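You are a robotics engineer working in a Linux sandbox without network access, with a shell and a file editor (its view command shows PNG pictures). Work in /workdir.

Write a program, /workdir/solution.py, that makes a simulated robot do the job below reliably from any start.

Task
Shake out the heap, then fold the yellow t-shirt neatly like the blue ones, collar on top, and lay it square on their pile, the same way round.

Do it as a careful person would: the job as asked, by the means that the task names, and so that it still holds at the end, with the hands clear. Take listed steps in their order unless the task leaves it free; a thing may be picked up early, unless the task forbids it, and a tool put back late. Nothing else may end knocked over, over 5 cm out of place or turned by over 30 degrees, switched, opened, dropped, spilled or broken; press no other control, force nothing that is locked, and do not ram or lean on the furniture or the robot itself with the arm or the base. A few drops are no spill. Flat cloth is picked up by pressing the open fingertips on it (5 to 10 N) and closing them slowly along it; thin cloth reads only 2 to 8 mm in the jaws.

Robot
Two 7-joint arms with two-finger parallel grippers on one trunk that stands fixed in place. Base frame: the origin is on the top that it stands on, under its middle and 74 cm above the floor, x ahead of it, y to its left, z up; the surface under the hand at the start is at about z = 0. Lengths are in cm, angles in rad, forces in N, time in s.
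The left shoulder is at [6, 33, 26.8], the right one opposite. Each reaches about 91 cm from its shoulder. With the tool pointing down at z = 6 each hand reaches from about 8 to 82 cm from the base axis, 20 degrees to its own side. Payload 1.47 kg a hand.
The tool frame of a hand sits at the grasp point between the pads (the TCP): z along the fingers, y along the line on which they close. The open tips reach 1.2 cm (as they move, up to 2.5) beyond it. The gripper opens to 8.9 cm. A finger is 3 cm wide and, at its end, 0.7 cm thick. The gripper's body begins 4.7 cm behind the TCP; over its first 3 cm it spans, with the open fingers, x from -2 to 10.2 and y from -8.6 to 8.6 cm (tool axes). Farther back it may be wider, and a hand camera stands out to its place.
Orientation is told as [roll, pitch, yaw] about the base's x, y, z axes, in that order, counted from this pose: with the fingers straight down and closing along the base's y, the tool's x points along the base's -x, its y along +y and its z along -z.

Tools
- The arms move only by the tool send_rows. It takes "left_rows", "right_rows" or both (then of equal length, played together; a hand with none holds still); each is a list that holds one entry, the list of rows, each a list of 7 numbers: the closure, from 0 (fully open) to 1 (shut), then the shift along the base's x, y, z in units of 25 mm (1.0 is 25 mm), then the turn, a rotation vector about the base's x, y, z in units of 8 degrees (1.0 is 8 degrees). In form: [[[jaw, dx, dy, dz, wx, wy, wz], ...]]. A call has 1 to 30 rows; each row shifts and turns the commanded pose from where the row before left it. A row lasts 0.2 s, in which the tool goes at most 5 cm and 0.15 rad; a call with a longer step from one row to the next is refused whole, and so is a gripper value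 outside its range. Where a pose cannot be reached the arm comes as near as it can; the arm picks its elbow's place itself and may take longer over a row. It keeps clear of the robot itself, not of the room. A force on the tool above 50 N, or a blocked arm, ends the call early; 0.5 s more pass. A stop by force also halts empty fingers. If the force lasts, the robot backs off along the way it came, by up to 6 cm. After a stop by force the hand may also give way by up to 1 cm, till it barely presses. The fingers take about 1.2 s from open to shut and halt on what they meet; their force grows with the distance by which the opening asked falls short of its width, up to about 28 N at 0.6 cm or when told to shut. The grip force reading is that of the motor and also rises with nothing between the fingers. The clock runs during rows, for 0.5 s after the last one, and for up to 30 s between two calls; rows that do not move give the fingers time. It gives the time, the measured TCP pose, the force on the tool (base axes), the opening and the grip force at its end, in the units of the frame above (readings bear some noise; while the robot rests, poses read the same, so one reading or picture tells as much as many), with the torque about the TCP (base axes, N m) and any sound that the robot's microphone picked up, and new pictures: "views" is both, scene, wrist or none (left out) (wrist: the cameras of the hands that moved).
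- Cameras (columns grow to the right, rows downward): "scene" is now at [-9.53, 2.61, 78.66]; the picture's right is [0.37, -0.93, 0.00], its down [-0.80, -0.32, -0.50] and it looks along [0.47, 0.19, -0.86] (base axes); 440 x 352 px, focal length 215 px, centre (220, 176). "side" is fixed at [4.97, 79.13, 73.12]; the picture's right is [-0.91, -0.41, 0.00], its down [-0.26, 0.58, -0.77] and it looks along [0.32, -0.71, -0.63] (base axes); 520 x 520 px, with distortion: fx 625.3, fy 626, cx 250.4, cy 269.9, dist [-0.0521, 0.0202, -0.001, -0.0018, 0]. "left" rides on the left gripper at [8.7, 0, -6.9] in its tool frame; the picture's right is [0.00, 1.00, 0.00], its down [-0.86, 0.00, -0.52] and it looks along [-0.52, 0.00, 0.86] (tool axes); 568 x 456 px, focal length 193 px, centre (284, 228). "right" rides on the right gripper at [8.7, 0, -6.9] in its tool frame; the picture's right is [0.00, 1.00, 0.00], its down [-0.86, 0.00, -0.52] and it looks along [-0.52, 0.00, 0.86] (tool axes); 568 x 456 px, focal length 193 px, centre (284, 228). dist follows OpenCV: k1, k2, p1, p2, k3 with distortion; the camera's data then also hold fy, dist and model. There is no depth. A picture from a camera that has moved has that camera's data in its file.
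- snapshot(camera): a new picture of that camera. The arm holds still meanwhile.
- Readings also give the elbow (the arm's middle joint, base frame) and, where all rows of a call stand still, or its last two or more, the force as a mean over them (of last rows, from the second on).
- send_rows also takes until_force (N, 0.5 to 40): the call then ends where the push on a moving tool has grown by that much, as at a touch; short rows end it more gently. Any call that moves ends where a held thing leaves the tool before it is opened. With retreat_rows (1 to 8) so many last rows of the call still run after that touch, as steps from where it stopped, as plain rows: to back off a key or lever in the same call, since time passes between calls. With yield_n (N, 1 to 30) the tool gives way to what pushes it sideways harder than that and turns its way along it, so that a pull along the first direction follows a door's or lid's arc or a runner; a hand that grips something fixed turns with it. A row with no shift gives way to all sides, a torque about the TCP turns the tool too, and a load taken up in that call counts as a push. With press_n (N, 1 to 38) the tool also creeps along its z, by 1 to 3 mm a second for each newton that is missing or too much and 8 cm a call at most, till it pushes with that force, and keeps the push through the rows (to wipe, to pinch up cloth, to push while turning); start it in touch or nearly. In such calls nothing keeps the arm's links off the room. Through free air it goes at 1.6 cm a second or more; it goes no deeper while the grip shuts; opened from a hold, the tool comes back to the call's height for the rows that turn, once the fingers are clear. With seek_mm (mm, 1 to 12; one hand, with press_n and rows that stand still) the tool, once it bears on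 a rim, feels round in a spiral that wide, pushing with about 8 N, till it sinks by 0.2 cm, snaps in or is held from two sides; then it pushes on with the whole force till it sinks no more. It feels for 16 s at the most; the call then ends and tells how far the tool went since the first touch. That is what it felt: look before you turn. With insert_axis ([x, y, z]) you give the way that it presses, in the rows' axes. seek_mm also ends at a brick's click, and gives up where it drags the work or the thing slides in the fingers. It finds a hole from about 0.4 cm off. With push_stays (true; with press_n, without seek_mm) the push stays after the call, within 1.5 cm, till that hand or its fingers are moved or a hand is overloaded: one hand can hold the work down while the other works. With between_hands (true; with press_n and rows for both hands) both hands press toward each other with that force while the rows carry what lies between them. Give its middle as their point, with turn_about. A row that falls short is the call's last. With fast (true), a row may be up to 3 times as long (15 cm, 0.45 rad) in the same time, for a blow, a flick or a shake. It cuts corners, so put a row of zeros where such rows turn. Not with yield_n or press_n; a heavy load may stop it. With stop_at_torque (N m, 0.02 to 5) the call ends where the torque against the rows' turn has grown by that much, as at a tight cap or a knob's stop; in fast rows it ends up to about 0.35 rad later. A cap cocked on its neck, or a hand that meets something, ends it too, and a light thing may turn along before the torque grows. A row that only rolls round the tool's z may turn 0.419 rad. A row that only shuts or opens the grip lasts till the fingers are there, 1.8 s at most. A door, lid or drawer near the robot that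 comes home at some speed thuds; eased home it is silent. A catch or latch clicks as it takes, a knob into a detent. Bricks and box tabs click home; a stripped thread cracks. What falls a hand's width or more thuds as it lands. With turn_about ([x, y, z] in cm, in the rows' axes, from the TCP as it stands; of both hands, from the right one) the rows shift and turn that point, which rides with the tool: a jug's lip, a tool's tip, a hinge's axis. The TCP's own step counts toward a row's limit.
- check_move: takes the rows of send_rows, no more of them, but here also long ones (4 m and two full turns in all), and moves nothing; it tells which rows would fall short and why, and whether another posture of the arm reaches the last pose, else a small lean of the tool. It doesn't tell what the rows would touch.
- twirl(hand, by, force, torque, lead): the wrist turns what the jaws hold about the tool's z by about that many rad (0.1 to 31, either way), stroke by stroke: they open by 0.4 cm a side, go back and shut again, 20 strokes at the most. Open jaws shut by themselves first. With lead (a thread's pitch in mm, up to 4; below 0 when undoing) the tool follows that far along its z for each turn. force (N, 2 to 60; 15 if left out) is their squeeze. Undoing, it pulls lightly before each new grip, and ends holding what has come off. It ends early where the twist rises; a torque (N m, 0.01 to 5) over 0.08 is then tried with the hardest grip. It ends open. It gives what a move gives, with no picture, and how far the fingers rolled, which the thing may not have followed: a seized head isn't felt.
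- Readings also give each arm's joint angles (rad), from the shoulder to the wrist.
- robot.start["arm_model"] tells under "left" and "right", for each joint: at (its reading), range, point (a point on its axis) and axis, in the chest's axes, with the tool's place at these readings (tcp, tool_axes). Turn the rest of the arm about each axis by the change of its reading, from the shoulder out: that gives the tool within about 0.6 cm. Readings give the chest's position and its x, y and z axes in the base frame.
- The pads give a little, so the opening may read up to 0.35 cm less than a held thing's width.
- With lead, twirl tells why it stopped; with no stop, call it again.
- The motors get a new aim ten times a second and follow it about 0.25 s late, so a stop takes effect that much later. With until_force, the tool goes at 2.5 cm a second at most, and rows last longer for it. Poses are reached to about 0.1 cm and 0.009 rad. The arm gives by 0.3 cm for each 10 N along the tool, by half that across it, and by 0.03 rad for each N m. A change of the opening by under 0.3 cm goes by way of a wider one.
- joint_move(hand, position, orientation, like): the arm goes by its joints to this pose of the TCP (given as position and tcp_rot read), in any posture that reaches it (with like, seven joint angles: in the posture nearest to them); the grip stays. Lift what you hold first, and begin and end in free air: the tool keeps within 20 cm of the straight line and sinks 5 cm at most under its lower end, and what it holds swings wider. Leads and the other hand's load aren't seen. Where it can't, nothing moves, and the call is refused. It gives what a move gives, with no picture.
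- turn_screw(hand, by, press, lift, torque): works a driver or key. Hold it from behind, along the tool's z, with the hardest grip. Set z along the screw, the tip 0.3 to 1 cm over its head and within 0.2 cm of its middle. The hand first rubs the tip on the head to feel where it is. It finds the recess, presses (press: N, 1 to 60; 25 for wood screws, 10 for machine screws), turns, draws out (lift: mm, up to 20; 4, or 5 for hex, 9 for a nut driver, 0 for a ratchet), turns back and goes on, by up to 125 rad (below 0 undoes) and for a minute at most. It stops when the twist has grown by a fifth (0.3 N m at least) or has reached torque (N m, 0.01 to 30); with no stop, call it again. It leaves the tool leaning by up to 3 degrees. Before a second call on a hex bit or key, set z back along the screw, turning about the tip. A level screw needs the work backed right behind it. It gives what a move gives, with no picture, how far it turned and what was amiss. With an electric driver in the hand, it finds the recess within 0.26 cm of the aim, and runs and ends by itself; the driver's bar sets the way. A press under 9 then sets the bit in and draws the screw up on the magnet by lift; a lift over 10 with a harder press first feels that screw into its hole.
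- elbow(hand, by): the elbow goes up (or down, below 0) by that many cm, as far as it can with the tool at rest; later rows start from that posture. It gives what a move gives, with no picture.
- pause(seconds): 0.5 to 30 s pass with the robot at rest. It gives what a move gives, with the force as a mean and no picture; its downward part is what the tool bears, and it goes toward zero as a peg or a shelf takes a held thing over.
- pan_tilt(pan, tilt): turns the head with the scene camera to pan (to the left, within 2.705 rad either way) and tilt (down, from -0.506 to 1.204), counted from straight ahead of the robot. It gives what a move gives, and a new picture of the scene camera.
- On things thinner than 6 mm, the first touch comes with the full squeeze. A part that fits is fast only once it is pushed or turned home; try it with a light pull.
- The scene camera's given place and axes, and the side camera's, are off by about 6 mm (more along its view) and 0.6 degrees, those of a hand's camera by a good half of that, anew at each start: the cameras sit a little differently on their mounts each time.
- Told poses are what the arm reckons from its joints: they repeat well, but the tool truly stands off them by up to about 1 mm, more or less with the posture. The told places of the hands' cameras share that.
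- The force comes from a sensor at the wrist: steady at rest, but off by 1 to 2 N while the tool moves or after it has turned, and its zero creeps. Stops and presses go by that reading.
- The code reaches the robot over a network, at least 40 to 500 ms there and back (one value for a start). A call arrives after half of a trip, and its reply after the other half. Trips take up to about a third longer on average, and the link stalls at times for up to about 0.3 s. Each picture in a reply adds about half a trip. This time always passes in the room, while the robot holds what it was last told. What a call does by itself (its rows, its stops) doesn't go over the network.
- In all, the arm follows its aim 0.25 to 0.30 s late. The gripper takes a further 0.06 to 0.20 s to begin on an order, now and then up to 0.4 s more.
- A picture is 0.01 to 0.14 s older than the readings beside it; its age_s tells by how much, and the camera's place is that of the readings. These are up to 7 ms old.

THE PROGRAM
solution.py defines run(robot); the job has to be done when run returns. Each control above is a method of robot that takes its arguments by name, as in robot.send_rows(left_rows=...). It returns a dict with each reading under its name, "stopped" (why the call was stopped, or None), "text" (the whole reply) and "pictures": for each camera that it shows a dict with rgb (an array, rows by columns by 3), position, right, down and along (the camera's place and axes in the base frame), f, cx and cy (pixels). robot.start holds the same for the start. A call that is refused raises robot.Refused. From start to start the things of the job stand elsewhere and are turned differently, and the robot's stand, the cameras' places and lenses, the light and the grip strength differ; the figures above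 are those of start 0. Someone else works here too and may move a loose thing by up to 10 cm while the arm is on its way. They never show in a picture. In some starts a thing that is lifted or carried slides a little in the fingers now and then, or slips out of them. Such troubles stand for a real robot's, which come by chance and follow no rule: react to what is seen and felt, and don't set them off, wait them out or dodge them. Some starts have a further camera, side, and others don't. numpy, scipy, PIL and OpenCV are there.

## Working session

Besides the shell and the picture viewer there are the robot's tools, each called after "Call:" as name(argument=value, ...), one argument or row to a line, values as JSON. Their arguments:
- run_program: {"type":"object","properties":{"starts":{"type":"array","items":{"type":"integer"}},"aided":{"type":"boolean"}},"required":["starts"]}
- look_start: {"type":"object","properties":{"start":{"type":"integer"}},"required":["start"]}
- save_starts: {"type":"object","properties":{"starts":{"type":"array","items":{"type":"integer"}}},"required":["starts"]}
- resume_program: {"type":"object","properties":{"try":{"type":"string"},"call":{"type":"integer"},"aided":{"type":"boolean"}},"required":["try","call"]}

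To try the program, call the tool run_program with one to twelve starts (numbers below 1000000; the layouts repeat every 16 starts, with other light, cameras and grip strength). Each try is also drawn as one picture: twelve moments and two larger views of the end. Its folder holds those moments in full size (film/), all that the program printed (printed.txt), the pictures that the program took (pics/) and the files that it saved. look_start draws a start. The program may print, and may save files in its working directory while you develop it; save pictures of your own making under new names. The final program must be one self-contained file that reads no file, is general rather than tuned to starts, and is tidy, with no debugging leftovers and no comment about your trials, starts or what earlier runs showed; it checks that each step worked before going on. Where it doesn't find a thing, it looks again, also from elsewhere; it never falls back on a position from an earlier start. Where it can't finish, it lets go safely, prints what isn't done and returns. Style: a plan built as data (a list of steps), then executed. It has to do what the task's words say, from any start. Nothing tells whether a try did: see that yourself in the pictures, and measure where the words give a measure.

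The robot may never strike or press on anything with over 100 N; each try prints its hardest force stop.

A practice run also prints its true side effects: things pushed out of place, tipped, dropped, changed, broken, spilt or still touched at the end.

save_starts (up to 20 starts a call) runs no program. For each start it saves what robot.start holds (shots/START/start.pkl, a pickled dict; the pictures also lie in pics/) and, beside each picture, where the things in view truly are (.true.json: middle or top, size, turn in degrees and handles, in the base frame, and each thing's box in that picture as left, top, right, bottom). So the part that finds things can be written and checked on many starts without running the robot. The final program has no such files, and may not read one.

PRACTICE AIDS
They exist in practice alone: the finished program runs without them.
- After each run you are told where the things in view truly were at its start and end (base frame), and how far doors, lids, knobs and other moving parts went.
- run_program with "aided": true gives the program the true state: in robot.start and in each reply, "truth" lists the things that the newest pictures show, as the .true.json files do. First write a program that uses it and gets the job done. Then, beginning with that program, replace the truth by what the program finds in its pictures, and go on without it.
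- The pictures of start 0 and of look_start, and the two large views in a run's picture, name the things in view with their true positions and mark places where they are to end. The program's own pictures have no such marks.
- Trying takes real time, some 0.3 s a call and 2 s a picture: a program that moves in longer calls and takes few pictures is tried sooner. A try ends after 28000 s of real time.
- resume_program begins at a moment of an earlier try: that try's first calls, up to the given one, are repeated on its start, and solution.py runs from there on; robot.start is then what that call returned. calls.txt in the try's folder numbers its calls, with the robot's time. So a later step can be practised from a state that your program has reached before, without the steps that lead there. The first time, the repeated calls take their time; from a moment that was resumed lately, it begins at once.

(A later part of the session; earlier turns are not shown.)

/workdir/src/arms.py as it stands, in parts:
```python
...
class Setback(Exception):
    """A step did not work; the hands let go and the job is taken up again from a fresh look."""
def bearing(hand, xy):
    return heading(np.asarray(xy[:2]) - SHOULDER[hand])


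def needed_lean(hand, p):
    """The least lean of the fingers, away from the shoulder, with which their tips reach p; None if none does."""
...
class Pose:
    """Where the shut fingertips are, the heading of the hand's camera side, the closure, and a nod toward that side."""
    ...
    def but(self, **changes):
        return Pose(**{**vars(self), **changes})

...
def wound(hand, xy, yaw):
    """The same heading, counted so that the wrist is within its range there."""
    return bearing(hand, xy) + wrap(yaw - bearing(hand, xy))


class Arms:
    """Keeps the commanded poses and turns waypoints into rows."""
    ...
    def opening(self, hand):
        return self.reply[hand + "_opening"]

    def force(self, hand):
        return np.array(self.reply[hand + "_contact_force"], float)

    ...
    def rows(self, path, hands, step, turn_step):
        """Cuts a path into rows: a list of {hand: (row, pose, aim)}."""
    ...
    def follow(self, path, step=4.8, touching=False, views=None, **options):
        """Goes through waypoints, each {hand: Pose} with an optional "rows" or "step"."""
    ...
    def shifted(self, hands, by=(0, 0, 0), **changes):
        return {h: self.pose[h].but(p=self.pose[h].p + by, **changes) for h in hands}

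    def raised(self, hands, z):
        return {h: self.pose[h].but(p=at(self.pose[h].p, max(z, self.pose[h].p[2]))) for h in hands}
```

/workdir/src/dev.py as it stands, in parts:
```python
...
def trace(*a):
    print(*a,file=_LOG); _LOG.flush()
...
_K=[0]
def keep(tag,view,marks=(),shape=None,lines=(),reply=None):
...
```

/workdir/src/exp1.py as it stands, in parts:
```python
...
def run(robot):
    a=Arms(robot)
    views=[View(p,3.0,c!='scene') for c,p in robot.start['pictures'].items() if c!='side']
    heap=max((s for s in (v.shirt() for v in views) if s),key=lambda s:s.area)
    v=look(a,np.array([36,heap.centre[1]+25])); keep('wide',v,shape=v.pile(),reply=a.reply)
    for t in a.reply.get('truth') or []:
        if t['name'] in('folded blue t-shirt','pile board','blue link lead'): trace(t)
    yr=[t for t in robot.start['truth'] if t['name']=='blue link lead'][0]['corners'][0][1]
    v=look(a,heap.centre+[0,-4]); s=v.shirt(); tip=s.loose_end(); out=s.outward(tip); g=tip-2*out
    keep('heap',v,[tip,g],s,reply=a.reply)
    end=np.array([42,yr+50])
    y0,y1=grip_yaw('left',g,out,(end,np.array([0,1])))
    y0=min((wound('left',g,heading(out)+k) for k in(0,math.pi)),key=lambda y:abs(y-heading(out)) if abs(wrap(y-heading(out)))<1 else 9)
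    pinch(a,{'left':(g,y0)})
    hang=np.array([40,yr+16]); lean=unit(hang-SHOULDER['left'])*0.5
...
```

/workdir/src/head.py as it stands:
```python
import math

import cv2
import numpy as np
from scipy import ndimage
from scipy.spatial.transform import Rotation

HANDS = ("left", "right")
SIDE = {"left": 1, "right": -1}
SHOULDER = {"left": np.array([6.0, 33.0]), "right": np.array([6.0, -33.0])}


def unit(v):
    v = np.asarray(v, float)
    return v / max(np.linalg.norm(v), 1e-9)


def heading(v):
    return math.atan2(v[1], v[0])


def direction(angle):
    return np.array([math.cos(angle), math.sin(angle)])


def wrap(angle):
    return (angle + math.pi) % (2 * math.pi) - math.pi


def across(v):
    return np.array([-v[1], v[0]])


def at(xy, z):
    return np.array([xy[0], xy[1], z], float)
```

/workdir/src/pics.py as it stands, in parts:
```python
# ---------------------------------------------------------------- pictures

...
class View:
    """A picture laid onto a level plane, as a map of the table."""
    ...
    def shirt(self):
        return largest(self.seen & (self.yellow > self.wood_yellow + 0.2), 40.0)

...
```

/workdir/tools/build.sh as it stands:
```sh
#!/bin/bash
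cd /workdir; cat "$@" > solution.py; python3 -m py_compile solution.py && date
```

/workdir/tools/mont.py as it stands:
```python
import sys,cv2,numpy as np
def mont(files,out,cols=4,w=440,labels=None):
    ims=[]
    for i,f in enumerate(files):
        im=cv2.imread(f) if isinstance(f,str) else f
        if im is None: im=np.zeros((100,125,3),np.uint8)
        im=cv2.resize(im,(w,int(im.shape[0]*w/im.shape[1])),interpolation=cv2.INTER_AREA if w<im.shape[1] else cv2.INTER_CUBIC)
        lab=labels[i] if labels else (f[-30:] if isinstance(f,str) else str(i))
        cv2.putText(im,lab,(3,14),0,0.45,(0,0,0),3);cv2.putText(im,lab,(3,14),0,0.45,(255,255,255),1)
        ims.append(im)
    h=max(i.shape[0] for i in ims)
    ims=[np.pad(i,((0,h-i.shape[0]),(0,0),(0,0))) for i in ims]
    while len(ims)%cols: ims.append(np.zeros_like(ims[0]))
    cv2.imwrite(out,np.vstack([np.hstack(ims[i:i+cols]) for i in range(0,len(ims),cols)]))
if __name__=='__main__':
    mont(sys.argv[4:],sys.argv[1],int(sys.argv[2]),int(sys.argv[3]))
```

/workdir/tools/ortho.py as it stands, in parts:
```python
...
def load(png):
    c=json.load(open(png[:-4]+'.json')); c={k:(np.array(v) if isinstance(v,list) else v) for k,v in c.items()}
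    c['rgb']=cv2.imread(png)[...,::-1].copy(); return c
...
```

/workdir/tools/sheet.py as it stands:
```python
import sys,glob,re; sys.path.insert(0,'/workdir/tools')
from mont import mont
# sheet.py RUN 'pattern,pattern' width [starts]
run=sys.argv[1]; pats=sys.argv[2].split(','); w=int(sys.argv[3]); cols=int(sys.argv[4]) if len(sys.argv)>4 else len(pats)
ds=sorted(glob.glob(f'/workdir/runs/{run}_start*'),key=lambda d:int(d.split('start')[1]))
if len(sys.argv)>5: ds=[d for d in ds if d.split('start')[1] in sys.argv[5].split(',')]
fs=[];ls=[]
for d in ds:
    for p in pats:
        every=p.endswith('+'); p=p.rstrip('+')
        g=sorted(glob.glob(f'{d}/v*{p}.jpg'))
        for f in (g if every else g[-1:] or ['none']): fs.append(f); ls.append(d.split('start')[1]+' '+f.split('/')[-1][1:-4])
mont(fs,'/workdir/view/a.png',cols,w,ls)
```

View /workdir/view/a.png

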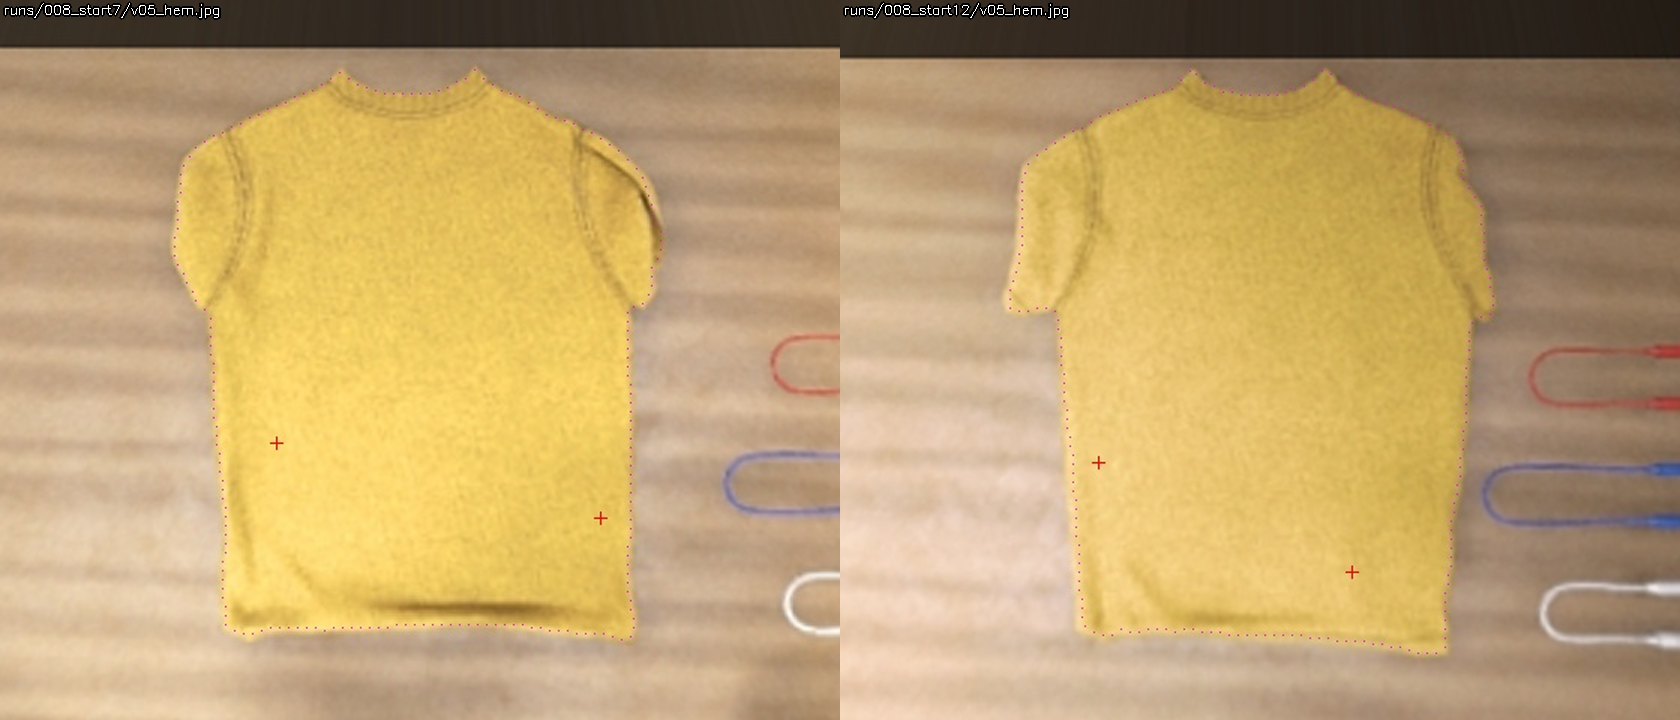

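```bash
cd /workdir && cat > src/exp3.py <<'E'
PINCH_JAW=0.5
PARK={'left':Pose([34,58,30],0.8,0.0),'right':Pose([32,-22,38],-0.3,0.0)}
def look(a,centre,z=42,plane=0.5):
    p=at(centre+np.array([-8,0]),z)
    if np.linalg.norm(p[:2]-SHOULDER['left'])<24: p[0]=6+math.sqrt(24**2-(p[1]-33)**2)
    q=at([30,min(centre[1]-40,-15)],38)
    a.follow([a.raised(HANDS,12),{'left':Pose(p,wound('left',p,0.0),0.0,0.2),'right':Pose(q,-0.6,0.0)}],views='both')
    return View(a.reply['pictures']['left'],plane)
def pick_yaw(hand,xy,closing,prefer):
    c=[wound(hand,xy,closing+s*math.pi/2) for s in(1,-1)]
    return min(c,key=lambda y:abs(wrap(y-prefer))+10*(abs(y-bearing(hand,xy))>2.9))
def pinch(a,grips,floor=0.0,jaw=PINCH_JAW):
    """grips: hand -> (anchor, inward, yaw)"""
    half=8.9*(1-jaw)/2
    st={h:P-half*n for h,(P,n,y) in grips.items()}
    a.follow([{h:Pose(at(st[h],floor+9),g[2],jaw) for h,g in grips.items()},{h:Pose(at(st[h],floor+3),g[2],jaw) for h,g in grips.items()}])
    z={h:floor+1.3*abs(math.sin(needed_lean(h,at(st[h],0))))-0.4 for h in grips}
    a.follow([{**{h:a.pose[h].but(p=at(st[h],z[h])) for h in grips},'rows':3}],touching=True)
    a.follow([{**{h:Pose(at(g[0]-0.2*g[1],z[h]+0.25),g[2],1.0) for h,g in grips.items()},'rows':7},{**a.shifted(grips,[0,0,0],jaw=1.0),**{h:Pose(at(g[0]-0.2*g[1],z[h]+0.35),g[2],1.0) for h,g in grips.items()},'rows':3}],touching=True)
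def release(a,hands,jaw=0.6):
    a.follow([{h:a.pose[h].but(jaw=jaw) for h in hands}],touching=True)
    a.follow([a.shifted(hands,[0,0,9])])
def flip(a,hand,edge,n,excess,bite,prefer,allow=0.5):
    P=edge+bite*n; r=excess-bite; F=P+r*n
    y=pick_yaw(hand,P,heading(n),prefer)
    pinch(a,{hand:(P,n,y)})
    end=F+(r-allow)*n
    a.follow([{hand:Pose(at(P+0.35*r*n,0.6*r+0.5),y,1.0)},{hand:Pose(at(F,0.85*r+0.5),y,1.0)},{hand:Pose(at(end-0.3*r*n,0.5*r+1),y,1.0)},{hand:Pose(at(end,1.5),y,1.0)}],step=2,touching=True)
    release(a,[hand])
def frame(s,axis):
    for _ in range(3):
        n=across(axis); u=s.outline@axis; w=s.outline@n; lo,hi=u.min(),u.max(); L=hi-lo
        mids=[]
        for f in np.linspace(0.08,0.5,10):
            k=abs(u-lo-f*L)<0.5; mids.append((lo+f*L,(w[k].max()+w[k].min())/2))
        k=u>hi-3.0; mids+=[(hi,(w[k].max()+w[k].min())/2)]*6
        mids=np.array(mids); b,c0=np.polyfit(mids[:,0],mids[:,1],1)
        top=hi*axis+(b*hi+c0)*n; axis=unit(axis+b*n)
    return top,axis,L
def local(s,top,axis):
    d=s.outline-top; return -d@axis,d@across(axis)
def run(robot):
    a=Arms(robot)
    v=View(robot.start['pictures']['left']); s=v.shirt(); top,axis,L=frame(s,np.array([1.,0])); n=across(axis)
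    trace('frame',top,axis,L)
    W=10.75
    for hand,sg in(('right',-1),('left',1)):
        other='left' if hand=='right' else 'right'
        a.follow([{other:PARK[other]}])
        for st in(12.5,L-2.5):
            u,w=local(s,top,axis); k=abs(u-st)<1.5; e=(sg*w[k]).max(); edge=top-st*axis+sg*e*n
            trace('flip',hand,st,e)
            flip(a,hand,edge,-sg*n,e-W,2.5,0.0)
            if st<20 and hand=='left': continue
            v=look(a,top-22*axis); s=v.shirt(); keep('side',v,[edge],s,[[top+W*n,top-W*n,top-W*n-L*axis,top+W*n-L*axis]],reply=a.reply)
            if st<20: a.follow([{other:PARK[other]}])
_run=run
def run(robot):
    try: _run(robot)
    except Exception as e:
        import traceback; trace('FAIL',repr(e),traceback.format_exc()[-500:])
E
cat > tools/fake.py <<'E'
"""Kinematic stand-in for the robot: catches coding errors without the simulator."""
import pickle,sys,os,copy,math,numpy as np
from scipy.spatial.transform import Rotation as R
class Fake:
    class Refused(Exception): pass
    def __init__(s,n,pics=None):
        s.start=pickle.load(open(f'/workdir/shots/{n}/start.pkl','rb'))
        import json
        s.start['truth']=json.load(open(f'/workdir/shots/{n}/pics/000_scene.true.json'))['things']
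        s.pics=[pickle.load(open('/workdir/'+p,'rb'))[0] for p in pics]
        if s.pics: s.start['pictures']=dict(s.start['pictures'],left=s.pics[0],right=s.pics[0])
        s.r=dict(s.start); s.calls=0
    def send_rows(s,left_rows=None,right_rows=None,views=None,fast=False,**k):
        r=s.r=dict(s.r); s.calls+=1
        for h,rows in(('left',left_rows),('right',right_rows)):
            if not rows: continue
            assert 1<=len(rows[0])<=30
            for row in rows[0]:
                m=3 if fast else 1
                assert np.linalg.norm(row[1:4])*2.5<=5*m+1e-6,row
                assert np.linalg.norm(row[4:])*math.radians(8)<=0.15*m+1e-6,row
                assert 0<=row[0]<=1,row
                r[h+'_position']=list(np.array(r[h+'_position'])+2.5*np.array(row[1:4]))
                r[h+'_tcp_rot']=list((R.from_rotvec(np.array(row[4:])*math.radians(8))*R.from_euler('xyz',r[h+'_tcp_rot'])).as_euler('xyz'))
                r[h+'_opening']=round(max(0.4,8.9*(1-row[0])),2)
        r['time_s']=round(r['time_s']+0.8+0.2*len((left_rows or right_rows)[0]),1)
        return r
if __name__=='__main__':
    os.makedirs('/tmp/fake',exist_ok=True); os.chdir('/tmp/fake'); sys.path.insert(0,'/workdir')
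    import solution; solution.run(Fake(int(sys.argv[1]),sys.argv[2:]))
    os.system("grep -v '  #\\|   T ' log.txt | cut -c1-250| head -40; grep '  #' log.txt | tail -1 | cut -c1-40")
E
tools/build.sh src/head.py src/arms.py src/pics.py src/dev.py src/exp3.py; timeout 60 python3 tools/fake.py 7 runs/008_start7/v05_hem.pkl
```

```text
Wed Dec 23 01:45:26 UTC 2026
frame [69.5435749   4.56901507] [0.99532777 0.09655375] 48.924797294967675
flip right 12.5 21.148436906877027
flip right 46.424797294967675 16.348479150529407
flip left 12.5 18.85033390110546
flip left 46.424797294967675 17.36452532641492
  #30 r0 t70.2  L[39.1 2.4 44.5] F[0.0 0
```

```bash
cd /workdir && python3 - <<'E'
s=open('src/exp3.py').read()
s=s.replace("k=u>hi-3.0; mids+=[(hi,(w[k].max()+w[k].min())/2)]*6","w0=np.mean([m[1] for m in mids]); tips=[np.argmax(u-100*(sg*(w-w0)<1)) for sg in(1,-1)]; hi=u[tips].mean(); mids+=[(hi,w[tips].mean())]*6")
open('src/exp3.py','w').write(s)
E
tools/build.sh src/head.py src/arms.py src/pics.py src/dev.py src/exp3.py; timeout 60 python3 tools/fake.py 7 runs/008_start7/v05_hem.pkl
```

```text
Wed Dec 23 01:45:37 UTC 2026
frame [69.37674762  2.71055668] [0.99900029 0.04470373] 48.27708321462882
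flip right 12.5 20.36396355545546
flip right 45.77708321462882 16.924267763179774
flip left 12.5 19.93520551822611
flip left 45.77708321462882 17.086445778792758
  #30 r0 t71.2  L[38.9 1.7 44.5] F[0.0 0
```

Call:
resume_program(
  try="runs/008_start7",
  call=38,
  aided=true,
)

```text
start 7: the program ran to its end; ended at 220 s after 30 calls; force stops 0; side effects: none; picture: runs/009_start7/film.png
truly, at the start (base frame, cm): yellow t-shirt middle [28.0, -2.5, 3.5], its own corners (two of the hem, then the upper outer ends) [[25.2, 1.4, 0.1], [29.0, -2.3, 0.1], [25.9, -14.0, 0.1], [24.6, -5.7, 0.1]], the middle of its top edge [26.1, -5.8, 5.8], 16% lying open; blue link lead middle [34.8, -30.0, 0.2]; red link lead middle [44.8, -32.0, 0.3]; blue barrel plug middle [37.0, -39.3, 0.6], turned 180.0 degrees; red barrel plug middle [42.6, -39.3, 0.6], turned -3.0 degrees; blue barrel plug middle [32.6, -39.3, 0.6], turned 0.0 degrees; white link lead middle [24.8, -32.5, 0.3]; red barrel plug middle [47.0, -39.3, 0.6], turned -176.0 degrees; white barrel plug middle [27.0, -39.3, 0.6], turned -175.0 degrees; white barrel plug middle [22.6, -39.3, 0.6], turned -4.0 degrees
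truly, at the end (base frame, cm): yellow t-shirt middle [46.4, 1.8, 0.9], its own corners (two of the hem, then the upper outer ends) [[23.1, -7.2, 2.8], [24.5, 7.9, 2.2], [56.1, 10.9, 1.3], [52.7, -3.5, 3.0]], the middle of its top edge [67.7, 2.9, 0.2], 56% lying open; blue barrel plug middle [32.6, -39.3, 0.6], turned 0.0 degrees; white barrel plug middle [27.0, -39.3, 0.6], turned -175.0 degrees; blue barrel plug middle [37.0, -39.3, 0.6], turned 180.0 degrees; white barrel plug middle [22.6, -39.3, 0.6], turned -4.0 degrees; white link lead middle [24.8, -32.5, 0.3]; blue link lead middle [34.8, -30.0, 0.2]; red barrel plug middle [42.6, -39.3, 0.6], turned -3.0 degrees; red link lead middle [44.8, -32.0, 0.3]; red barrel plug middle [47.0, -39.3, 0.6], turned -176.0 degrees
```

```bash
cd /workdir; python3 tools/sheet.py 009 side+ 560 3; grep '  #' runs/009_start7/log.txt | cut -c1-150 | sed -n '2,8p;10,16p'
```

```text
  #2 r749 t153.7  L[33.9 58.0 32.5] F[-0.3 -0.7 0.7] o8.84 j7 0.7 ez49 R[57.8 -17.9 5.4] F[0.6 -0.8 -0.2] o4.47 j7 0.2 ez51
  #3 r754 t155.0  L[33.9 58.1 32.5] F[-0.6 -0.7 0.5] o8.84 j7 0.7 ez49 R[57.9 -17.8 2.5] F[-1.5 0.2 7.4] o4.52 j7 0.2 ez49
  #4 r768 t157.8  L[33.9 58.1 32.5] F[-0.6 -0.7 0.9] o8.84 j7 0.7 ez49 R[58.0 -16.0 2.7] F[0.7 -2.2 5.8] o0.44 j7 0.3 ez49
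  #5 r783 t160.8  L[33.9 58.1 32.5] F[-0.6 -0.5 0.7] o8.84 j7 0.7 ez49 R[57.2 -1.9 4.0] F[0.9 -1.1 0.0] o0.39 j7 0.5 ez47
  #6 r789 t162.3  L[33.9 58.0 32.5] F[-0.6 -0.5 0.8] o8.84 j7 0.7 ez49 R[57.1 -1.9 4.0] F[0.7 -1.3 0.4] o3.59 j7 0.5 ez47
  #7 r794 t163.7  L[33.9 58.0 32.5] F[-1.0 -0.6 0.7] o8.84 j7 0.7 ez49 R[57.1 -2.0 13.0] F[0.6 -0.5 -0.2] o3.59 j7 0.5 ez50
  #8 r799 t168.1  L[38.9 1.7 44.4] F[-0.7 0.1 0.9] o8.84 j7 0.9 ez56 R[30.1 -38.2 40.4] F[0.4 -0.9 0.3] o8.84 j7 0.6 ez51
  #10 r803 t174.9  L[34.0 58.0 32.5] F[-0.6 -0.4 0.8] o8.84 j7 0.7 ez49 R[24.4 -15.7 5.5] F[0.2 -0.9 -0.7] o4.47 j7 0.6 ez56
  #11 r808 t176.2  L[34.0 58.0 32.5] F[-0.5 -0.6 0.7] o8.84 j7 0.7 ez49 R[24.6 -15.4 2.4] F[-0.9 -0.1 7.6] o4.55 j7 0.6 ez56
  #12 r822 t179.0  L[34.0 58.0 32.5] F[-0.5 -0.4 0.8] o8.84 j7 0.7 ez49 R[24.6 -13.5 2.7] F[0.7 -3.3 6.6] o0.31 j7 0.7 ez56
  #13 r836 t182.0  L[34.0 58.0 32.5] F[-0.5 -0.2 0.8] o8.84 j7 0.7 ez49 R[24.2 -7.1 4.0] F[0.8 -0.8 0.7] o0.31 j7 0.9 ez56
  #14 r842 t183.5  L[34.0 58.0 32.5] F[-0.6 -0.2 0.6] o8.84 j7 0.7 ez49 R[24.2 -7.1 4.0] F[0.2 -0.8 0.3] o3.51 j7 0.9 ez56
  #15 r850 t185.6  L[34.0 58.0 32.5] F[-0.5 -0.5 0.6] o8.84 j7 0.7 ez49 R[24.1 -7.0 13.0] F[0.6 -0.7 -0.1] o3.51 j7 0.8 ez56
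  #16 r854 t189.2  L[38.9 1.6 44.5] F[-0.9 -0.2 0.5] o8.84 j7 0.9 ez56 R[30.1 -38.2 40.5] F[0.5 -0.9 -0.2] o8.84 j7 0.7 ez51
```

View /workdir/view/a.png

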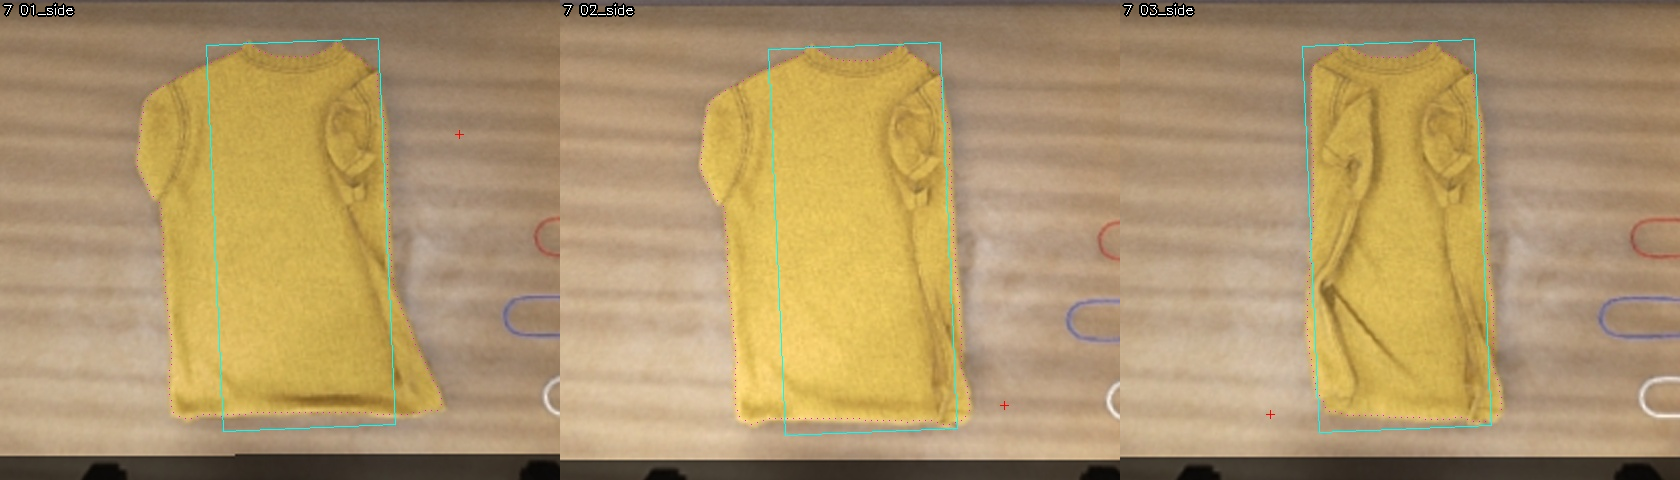

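```bash
cd /workdir && python3 - <<'E'
s=open('src/exp3.py').read()
open('src/explib.py','w').write(s[:s.index('def run(robot):')]+'''
def raw(tag,reply,cams):
    for c in cams:
        if c in reply['pictures']: cv2.imwrite(f'v{_K[0]:02d}_{tag}_{c}.jpg',np.asarray(reply['pictures'][c]['rgb'])[...,::-1])
''')
open('src/tail.py','w').write(s[s.index('_run=run'):])
E
cat > src/exp4.py <<'E'
def run(robot):
    a=Arms(robot)
    v=View(robot.start['pictures']['left']); s=v.shirt(); top,axis,L=frame(s,np.array([1.,0])); n=across(axis)
    trace('frame',top,axis,L); h0=heading(n)
    yaw={'left':h0,'right':h0-math.pi}
    def edge(sg,which):
        u,w=local(s,top,axis); k=abs(w-sg*8)<1.2
        return u[k].max() if which else u[k].min()
    pinch(a,{h:(top-(edge(SIDE[h],1)-2.5)*axis+SIDE[h]*8*n,axis,yaw[h]) for h in HANDS})
    a.follow([a.shifted(HANDS,at(-2*axis,1.5)),a.shifted(HANDS,at(-7*axis,1.5))],step=2,touching=True)
    release(a,HANDS)
    v=look(a,top-28*axis); s=v.shirt(); top,axis,L=frame(s,axis); n=across(axis); keep('strip',v,[top],s,reply=a.reply)
    st={h:edge(SIDE[h],0)+2.5 for h in HANDS}; trace(st,L)
    pinch(a,{h:(top-st[h]*axis+SIDE[h]*8*n,-axis,yaw[h]) for h in HANDS})
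    F=L/2+0.3
    def P(f,z): return {h:Pose(at(top-(F+f*(F-st[h]-1.0))*axis+SIDE[h]*8*n,z),yaw[h],1.0) for h in HANDS}
    r=F-4
    a.follow([P(-0.7,0.45*r),P(0,0.85*r),P(0.7,0.5*r),P(1,2.5)],step=3,touching=True)
    release(a,HANDS)
    v=look(a,top-34*axis,plane=2); s=v.shirt(); keep('packet',v,[],s,reply=a.reply)
    a.follow([{'left':Pose([26,58,40],0.0,0.0)}],views='wrist')
    pv=View(a.reply['pictures']['left'],5); keep('pile',pv,[],pv.pile(),reply=a.reply)
    pile=max([t for t in a.reply['truth'] if t['name']=='folded blue t-shirt'],key=lambda t:t['centre'][2]); trace(pile)
    pc=np.array(pile['centre'][:2]); pa=direction(math.radians(pile['yaw']+90))
    u,w=local(s,top,axis); wc=(w.max()+w.min())/2; k=abs(w-wc)<1.5
    G=top-(u[k].min()+3)*axis+wc*n
    y=heading(n)+math.pi if heading(n)-math.pi-bearing('left',G)<-2.9 else heading(n)-math.pi
    pinch(a,{'left':(G,-axis,y)})
    a.follow([{'left':Pose(at(G-3*axis,14),y,1.0)},{'left':Pose(at(G-3*axis,34),y,1.0)},{'right':Pose([8,-8,32],0.0,0.0,0.9)}][:2],step=3,touching=True,views='both'); _K[0]+=1; raw('hang',a.reply,['scene','right'])
    y2=y+math.pi+wrap(heading(pa)-heading(axis))
    a.follow([{'left':Pose([40,35,34],(y+y2)/2,1.0)},{'left':Pose(at(pc+13*pa,30),y2,1.0)}],views='both'); _K[0]+=1; raw('hang',a.reply,['scene'])
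    a.follow([{'left':Pose(at(pc+12*pa,26),y2,1.0)},{'left':Pose(at(pc+6*pa,21),y2,1.0)},{'left':Pose(at(pc-6*pa,11),y2,1.0)},{'left':Pose(at(pc-10*pa,7.5),y2,1.0)}],step=2.5,touching=True)
    release(a,['left'])
    a.follow([{'left':Pose([26,58,40],0.0,0.0)}],views='both')
    pv=View(a.reply['pictures']['left'],7); nn=across(pa)
    keep('done',pv,[],pv.shirt(),[[pc+i*12.2*pa+j*10.75*nn for i,j in((1,1),(1,-1),(-1,-1),(-1,1))]],reply=a.reply)
E
B="src/head.py src/arms.py src/pics.py src/dev.py src/explib.py"; tools/build.sh $B src/exp4.py src/tail.py; timeout 60 python3 tools/fake.py 7 runs/009_start7/v03_side.pkl; tail -3 /tmp/fake/log.txt
```

```text
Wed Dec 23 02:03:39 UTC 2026
frame [69.24955613  2.75853704] [0.99865036 0.0519371 ] 48.107906443522836
{'left': np.float64(3.3717690441875283), 'right': np.float64(3.862209990029813)} 48.10811279337901
FAIL ValueError('max() iterable argument is empty') Traceback (most recent call last):
  File "/workdir/solution.py", line 385, in run
    try: _run(robot)
         ~~~~^^^^^^^
  File "/workdir/solution.py", line 369, in run
    pile=max([t for t in a.reply['truth'] if t['name']=='folded blue t-shirt'],key=lambda t:t['centre'][2]); trace(pile)
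ValueError: max() iterable argument is empty

  #16 r0 t41.8  L[26.0 58.0 42.5] F[0.0 
    pile=max([t for t in a.reply['truth'] if t['name']=='folded blue t-shirt'],key=lambda t:t['centre'][2]); trace(pile)
ValueError: max() iterable argument is empty
```

```bash
cd /workdir && sed -i "s/        s.r=dict(s.start); s.calls=0/        s.start['truth'].append({'name':'folded blue t-shirt','centre':[13,56,4],'yaw':-100,'size':[21.5,24.4,2.1]})\n        s.r=dict(s.start); s.calls=0/" tools/fake.py; timeout 60 python3 tools/fake.py 7 runs/009_start7/v03_side.pkl; wc -l runs/009_start7/calls.txt; tail -2 runs/009_start7/calls.txt
```

```text
frame [69.24955613  2.75853704] [0.99865036 0.0519371 ] 48.107906443522836
{'left': np.float64(3.3717690441875283), 'right': np.float64(3.862209990029813)} 48.10811279337901
{'name': 'folded blue t-shirt', 'centre': [13, 56, 4], 'yaw': -100, 'size': [21.5, 24.4, 2.1]}
  #25 r0 t67.8  L[26.0 58.0 42.5] F[0.0 
68 runs/009_start7/calls.txt
67 216.7 s send_rows
68 220.1 s send_rows
```

Call:
resume_program(
  try="runs/009_start7",
  call=68,
  aided=true,
)

```text
start 7: the program ran to its end; ended at 288 s after 24 calls; force stops 0; side effects: none; picture: runs/010_start7/film.png
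truly, at the start (base frame, cm): yellow t-shirt middle [28.0, -2.5, 3.5], its own corners (two of the hem, then the upper outer ends) [[25.2, 1.4, 0.1], [29.0, -2.3, 0.1], [25.9, -14.0, 0.1], [24.6, -5.7, 0.1]], the middle of its top edge [26.1, -5.8, 5.8], 16% lying open; blue link lead middle [34.8, -30.0, 0.2]; red link lead middle [44.8, -32.0, 0.3]; blue barrel plug middle [37.0, -39.3, 0.6], turned 180.0 degrees; red barrel plug middle [42.6, -39.3, 0.6], turned -3.0 degrees; blue barrel plug middle [32.6, -39.3, 0.6], turned 0.0 degrees; white link lead middle [24.8, -32.5, 0.3]; red barrel plug middle [47.0, -39.3, 0.6], turned -176.0 degrees; white barrel plug middle [27.0, -39.3, 0.6], turned -175.0 degrees; white barrel plug middle [22.6, -39.3, 0.6], turned -4.0 degrees
truly, at the end (base frame, cm): yellow t-shirt middle [11.8, 63.3, 6.9], its own corners (two of the hem, then the upper outer ends) [[18.7, 78.0, 5.3], [25.4, 63.4, 1.8], [27.6, 62.3, 3.9], [2.4, 62.1, 5.5]], the middle of its top edge [15.0, 67.5, 7.5], 27% lying open; blue barrel plug middle [32.6, -39.3, 0.6], turned 0.0 degrees; white barrel plug middle [27.0, -39.3, 0.6], turned -175.0 degrees; blue barrel plug middle [37.0, -39.3, 0.6], turned 180.0 degrees; white barrel plug middle [22.6, -39.3, 0.6], turned -4.0 degrees; white link lead middle [24.8, -32.5, 0.3]; folded blue t-shirt middle [11.9, 62.9, 4.0], turned -70.0 degrees; blue link lead middle [34.8, -30.0, 0.2]; red barrel plug middle [42.6, -39.3, 0.6], turned -3.0 degrees; folded blue t-shirt middle [12.8, 64.1, 1.9], turned -72.0 degrees; red barrel plug middle [47.0, -39.3, 0.6], turned -176.0 degrees; red link lead middle [44.8, -32.0, 0.3]; pile board middle [12.3, 63.3, 0.5], turned -71.0 degrees
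```

```bash
cd /workdir; grep -v '  T ' runs/010_start7/log.txt | cut -c1-170 | sed -n '1,3p;14,40p'; python3 tools/mont.py view/a.png 4 440 runs/010_start7/v*.jpg
```

```text
frame [69.24967122  2.75649395] [0.99872301 0.05052076] 48.087064677855324
  #1 r257 t224.0  L[23.0 8.4 5.5] F[-0.3 -0.6 1.0] o4.45 j7 2.6 ez57 R[22.2 -7.7 5.5] F[-0.3 -0.2 0.9] o4.45 j7 2.2 ez56
  #2 r262 t225.4  L[23.3 8.2 2.6] F[2.3 0.9 10.7] o4.6 j7 2.6 ez56 R[22.5 -7.4 2.5] F[2.6 -1.2 10.3] o4.6 j7 2.3 ez56
  #12 r367 t250.8  L[18.4 8.4 5.0] F[-0.3 -0.5 0.4] o3.56 j7 2.9 ez56 R[18.7 -7.7 5.1] F[0.0 -0.4 0.3] o3.59 j7 2.6 ez56
  #13 r371 t252.0  L[18.3 8.4 14.0] F[0.1 -0.2 0.0] o3.56 j7 2.9 ez54 R[18.7 -7.6 14.1] F[0.0 -0.6 0.3] o3.59 j7 2.6 ez55
  #14 r374 t255.4  L[20.1 0.2 44.5] F[-0.7 -0.2 0.3] o8.84 j7 1.4 ez56 R[29.9 -39.8 40.6] F[0.2 -1.0 0.2] o8.89 j7 1.1 ez45
  #15 r376 t259.0  L[26.0 57.9 42.4] F[-1.0 0.2 0.8] o8.84 j7 0.6 ez34 R[30.0 -39.8 40.6] F[0.1 -1.2 0.0] o8.89 j7 1.1 ez45
{'name': 'folded blue t-shirt', 'centre': [11.9, 62.9, 4.0], 'size': [21.5, 24.4, 2.1], 'yaw': -70.0, 'tilt': 0, 'foot_top_z': [3.0, 5.0]}
  #16 r381 t263.1  L[37.0 0.2 5.6] F[0.2 -0.7 0.3] o4.39 j7 0.1 ez25 R[30.0 -39.8 40.6] F[0.5 -1.1 -0.2] o8.89 j7 1.1 ez45
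  #17 r387 t264.5  L[37.0 0.1 3.0] F[-3.9 0.8 14.9] o4.6 j7 0.1 ez24 R[29.9 -39.8 40.6] F[0.3 -0.9 -0.4] o8.89 j7 1.1 ez45
  #18 r412 t267.2  L[35.4 0.1 3.2] F[3.2 0.3 14.2] o0.88 j7 0.1 ez24 R[29.9 -39.8 40.6] F[0.3 -0.7 -0.4] o8.89 j7 1.1 ez45
  #19 r437 t270.4  L[31.9 0.3 36.7] F[0.1 -0.7 -0.6] o0.83 j7 0.1 ez42 R[30.0 -39.8 40.6] F[0.7 -1.1 -0.1] o8.89 j7 1.1 ez45
  #20 r475 t276.1  L[24.2 67.3 32.6] F[0.2 -0.3 -0.5] o0.73 j7 1.9 ez33 R[29.9 -39.8 40.6] F[0.6 -1.7 0.4] o8.89 j7 1.1 ez45
  #21 r511 t280.5  L[2.8 59.3 10.2] F[0.8 -0.7 0.6] o0.73 j7 1.2 ez25 R[29.9 -39.8 40.6] F[0.4 -1.1 0.0] o8.89 j7 1.1 ez45
  #22 r523 t282.1  L[2.6 59.4 10.2] F[0.5 -0.5 0.2] o3.51 j7 1.2 ez25 R[29.9 -39.8 40.6] F[0.4 -1.3 0.2] o8.89 j7 1.1 ez45
  #23 r530 t283.3  L[2.8 59.4 19.1] F[0.8 -0.5 0.3] o3.51 j7 1.2 ez30 R[29.9 -39.8 40.6] F[0.2 -0.9 0.1] o8.89 j7 1.1 ez45
  #24 r539 t287.6  L[26.1 57.9 42.7] F[-0.7 0.1 0.6] o8.89 j7 0.0 ez44 R[29.9 -39.8 40.6] F[0.4 -1.1 0.3] o8.89 j7 1.1 ez45
```

View /workdir/view/a.png

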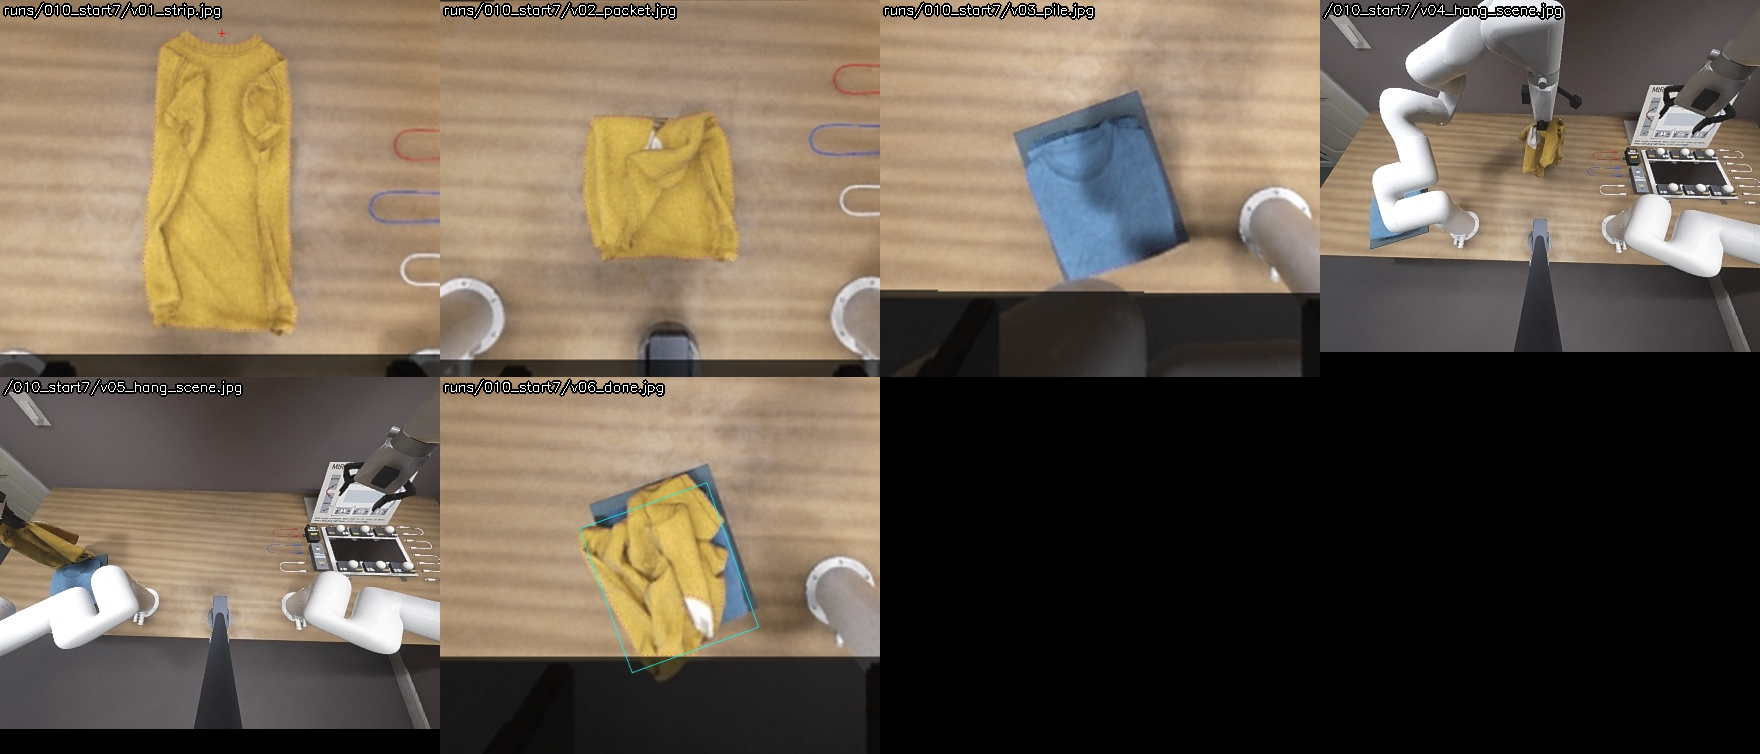

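```bash
cd /workdir; sed -n '12,28p' runs/010_start7/log.txt | cut -c1-170; python3 tools/mont.py view/a.png 3 560 runs/010_start7/v02_packet.jpg runs/010_start7/film/0[4-8]*.png
```

```text
  #6 r306 t232.6  L[18.1 8.2 12.9] F[0.2 -0.3 0.6] o3.59 j7 2.7 ez55 R[17.2 -8.0 13.0] F[-0.1 -0.6 1.4] o3.51 j7 2.2 ez51
       T [17.0 -7.6 3.3] [18.8 7.9 2.4] [49.9 9.0 1.5] [45.7 -5.1 3.0] n[61.1 0.3 0.2] 0.55 3.8
  #7 r310 t236.2  L[32.9 1.4 44.5] F[-0.7 -0.3 0.5] o8.89 j7 1.0 ez56 R[30.0 -38.7 40.6] F[0.5 -0.3 -0.5] o8.89 j7 0.8 ez50
       T [17.0 -7.6 3.3] [18.8 7.9 2.4] [49.9 9.0 1.5] [45.7 -5.1 2.9] n[61.1 0.3 0.2] 0.55 3.8
{'left': np.float64(2.9783105809480896), 'right': np.float64(3.775184873806076)} 47.78870734037772
  #8 r313 t240.3  L[62.0 7.8 5.5] F[-0.1 -0.3 0.1] o4.45 j7 1.8 ez45 R[60.9 -8.2 5.6] F[-0.1 0.0 0.4] o4.45 j7 1.9 ez47
       T [17.0 -7.6 3.3] [18.8 7.9 2.4] [49.9 9.0 1.5] [45.7 -5.1 2.9] n[61.1 0.3 0.2] 0.55 3.8
  #9 r318 t241.7  L[62.2 7.8 2.7] F[-1.2 -0.2 8.2] o4.47 j7 1.8 ez44 R[61.0 -8.2 2.5] F[-0.5 -0.3 4.8] o4.47 j7 1.9 ez46
       T [17.0 -7.6 3.3] [18.8 7.9 2.4] [50.0 9.0 1.6] [45.8 -5.1 2.9] n[61.1 0.3 0.2] 0.56 3.8
  #10 r336 t244.5  L[60.3 7.7 2.9] F[1.8 -0.3 5.6] o0.29 j7 1.8 ez45 R[58.9 -8.2 2.6] F[0.7 -0.1 2.9] o0.0 j7 1.9 ez47
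       T [17.0 -7.4 3.2] [18.9 7.9 2.4] [50.3 9.1 1.6] [46.0 -5.1 2.9] n[61.0 0.7 0.3] 0.55 3.8
  #11 r360 t249.3  L[18.4 8.4 5.0] F[0.6 -0.4 0.1] o0.23 j7 2.9 ez56 R[18.7 -7.6 5.1] F[0.3 -0.3 0.7] o0.0 j7 2.6 ez56
       T [16.9 -7.5 3.2] [18.2 7.8 2.0] [36.0 9.8 1.5] [34.5 -1.9 1.5] n[22.6 6.3 2.1] 0.3 7.1
  #12 r367 t250.8  L[18.4 8.4 5.0] F[-0.3 -0.5 0.4] o3.56 j7 2.9 ez56 R[18.7 -7.7 5.1] F[0.0 -0.4 0.3] o3.59 j7 2.6 ez56
       T [16.0 -7.5 2.8] [18.2 8.1 2.4] [36.1 9.8 1.3] [34.7 -1.9 1.5] n[22.9 6.5 2.2] 0.3 7.1
  #13 r371 t252.0  L[18.3 8.4 14.0] F[0.1 -0.2 0.0] o3.56 j7 2.9 ez54 R[18.7 -7.6 14.1] F[0.0 -0.6 0.3] o3.59 j7 2.6 ez55
       T [16.2 -7.6 2.9] [18.0 7.9 2.3] [36.1 9.8 1.3] [34.6 -1.9 1.5] n[22.8 6.4 2.2] 0.3 7.1
```

View /workdir/view/a.png

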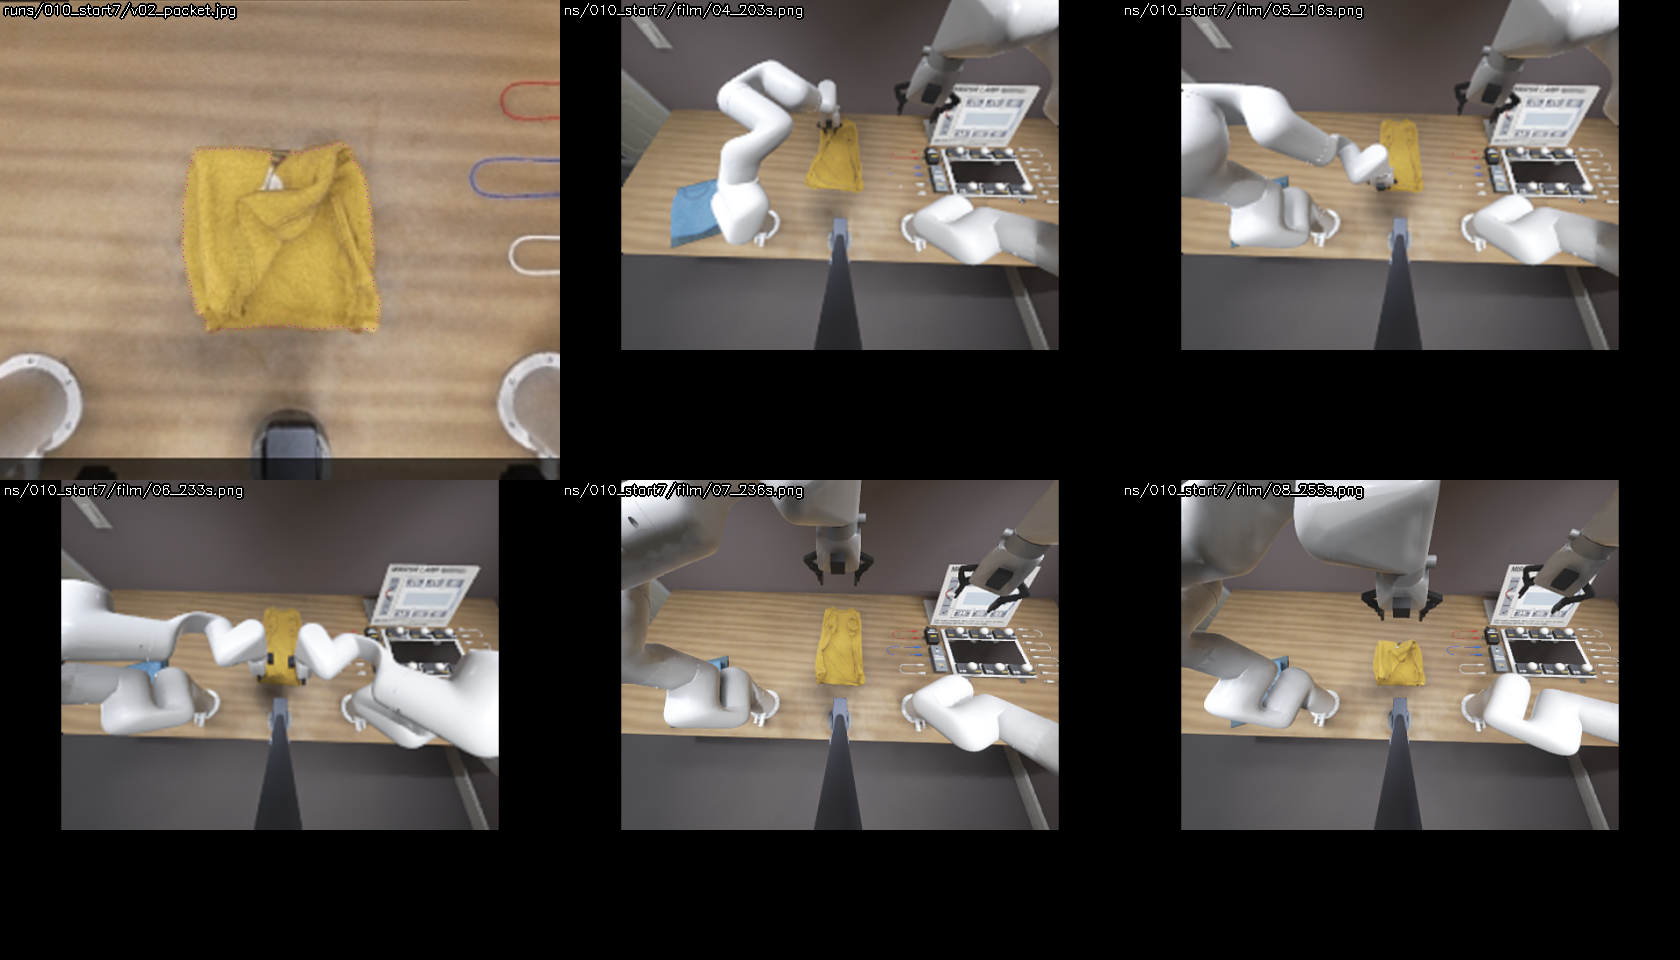

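```bash
cd /workdir && python3 - <<'E'
s=open('src/explib.py').read()
i=s.index('def pinch('); j=s.index('def release(')
s=s[:i]+'''def pinch(a,grips,floor=0.0,jaw=PINCH_JAW,press=9.0):
    """grips: hand -> (anchor, inward, yaw)"""
    half=8.9*(1-jaw)/2
    for attempt in range(3):
        st={h:P-half*n for h,(P,n,y) in grips.items()}
        a.follow([{h:Pose(at(st[h],floor+(9 if attempt==0 else 4)),g[2],jaw) for h,g in grips.items()},{h:Pose(at(st[h],floor+3.5),g[2],jaw) for h,g in grips.items()}])
        f0={h:a.force(h)[2] for h in grips}
        z={h:floor+1.3*abs(math.sin(needed_lean(h,at(st[h],0))))-0.4 for h in grips}
        for k in range(4):
            a.follow([{**{h:a.pose[h].but(p=at(st[h],z[h])) for h in grips},'rows':3 if k==0 else 1}],touching=True)
            err={h:press-(a.force(h)[2]-f0[h]) for h in grips}
            z={h:z[h]-0.06*err[h] for h in grips}
            if max(err.values())<4: break
        a.follow([{h:a.pose[h].but(p=at(st[h],z[h])) for h in grips},{**{h:Pose(at(g[0]-0.2*g[1],z[h]+0.25),g[2],1.0) for h,g in grips.items()},'rows':7},{**{h:Pose(at(g[0]-0.2*g[1],z[h]+0.35),g[2],1.0) for h,g in grips.items()},'rows':3}],touching=True)
        grips={h:(P+n,n,y) for h,(P,n,y) in grips.items() if a.opening(h)<0.12}
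        if not grips: return
        trace('missed',list(grips))
        a.follow([a.shifted(grips,[0,0,4])],touching=True)
    raise Setback('no grip')
'''+s[j:]
open('src/explib.py','w').write(s)
s=open('src/exp4.py').read()
i=s.index("    pinch(a,{h:(top-(edge"); j=s.index("    st={h:edge")
s=s[:i]+s[j:]
s=s.replace("edge(SIDE[h],0)+2.5","edge(SIDE[h],0)+3.2").replace("[26,58,40],0.0,0.0","[24,60,42],0.0,0.0")
open('src/exp4.py','w').write(s)
E
B="src/head.py src/arms.py src/pics.py src/dev.py src/explib.py"; tools/build.sh $B src/exp4.py src/tail.py; timeout 60 python3 tools/fake.py 7 runs/010_start7/v01_strip.pkl; sed -n '74,76p' runs/010_start7/calls.txt
```

```text
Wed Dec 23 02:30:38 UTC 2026
frame [62.625836   -0.19326672] [ 0.99989099 -0.01476486] 47.788512644686996
{'left': np.float64(3.678311412426077), 'right': np.float64(4.475185546065271)} 47.788512644686996
{'name': 'folded blue t-shirt', 'centre': [13, 56, 4], 'yaw': -100, 'size': [21.5, 24.4, 2.1]}
  #24 r0 t59.4  L[24.0 60.0 44.5] F[0.0 
74 232.6 s send_rows
75 236.2 s send_rows
76 240.3 s send_rows
```

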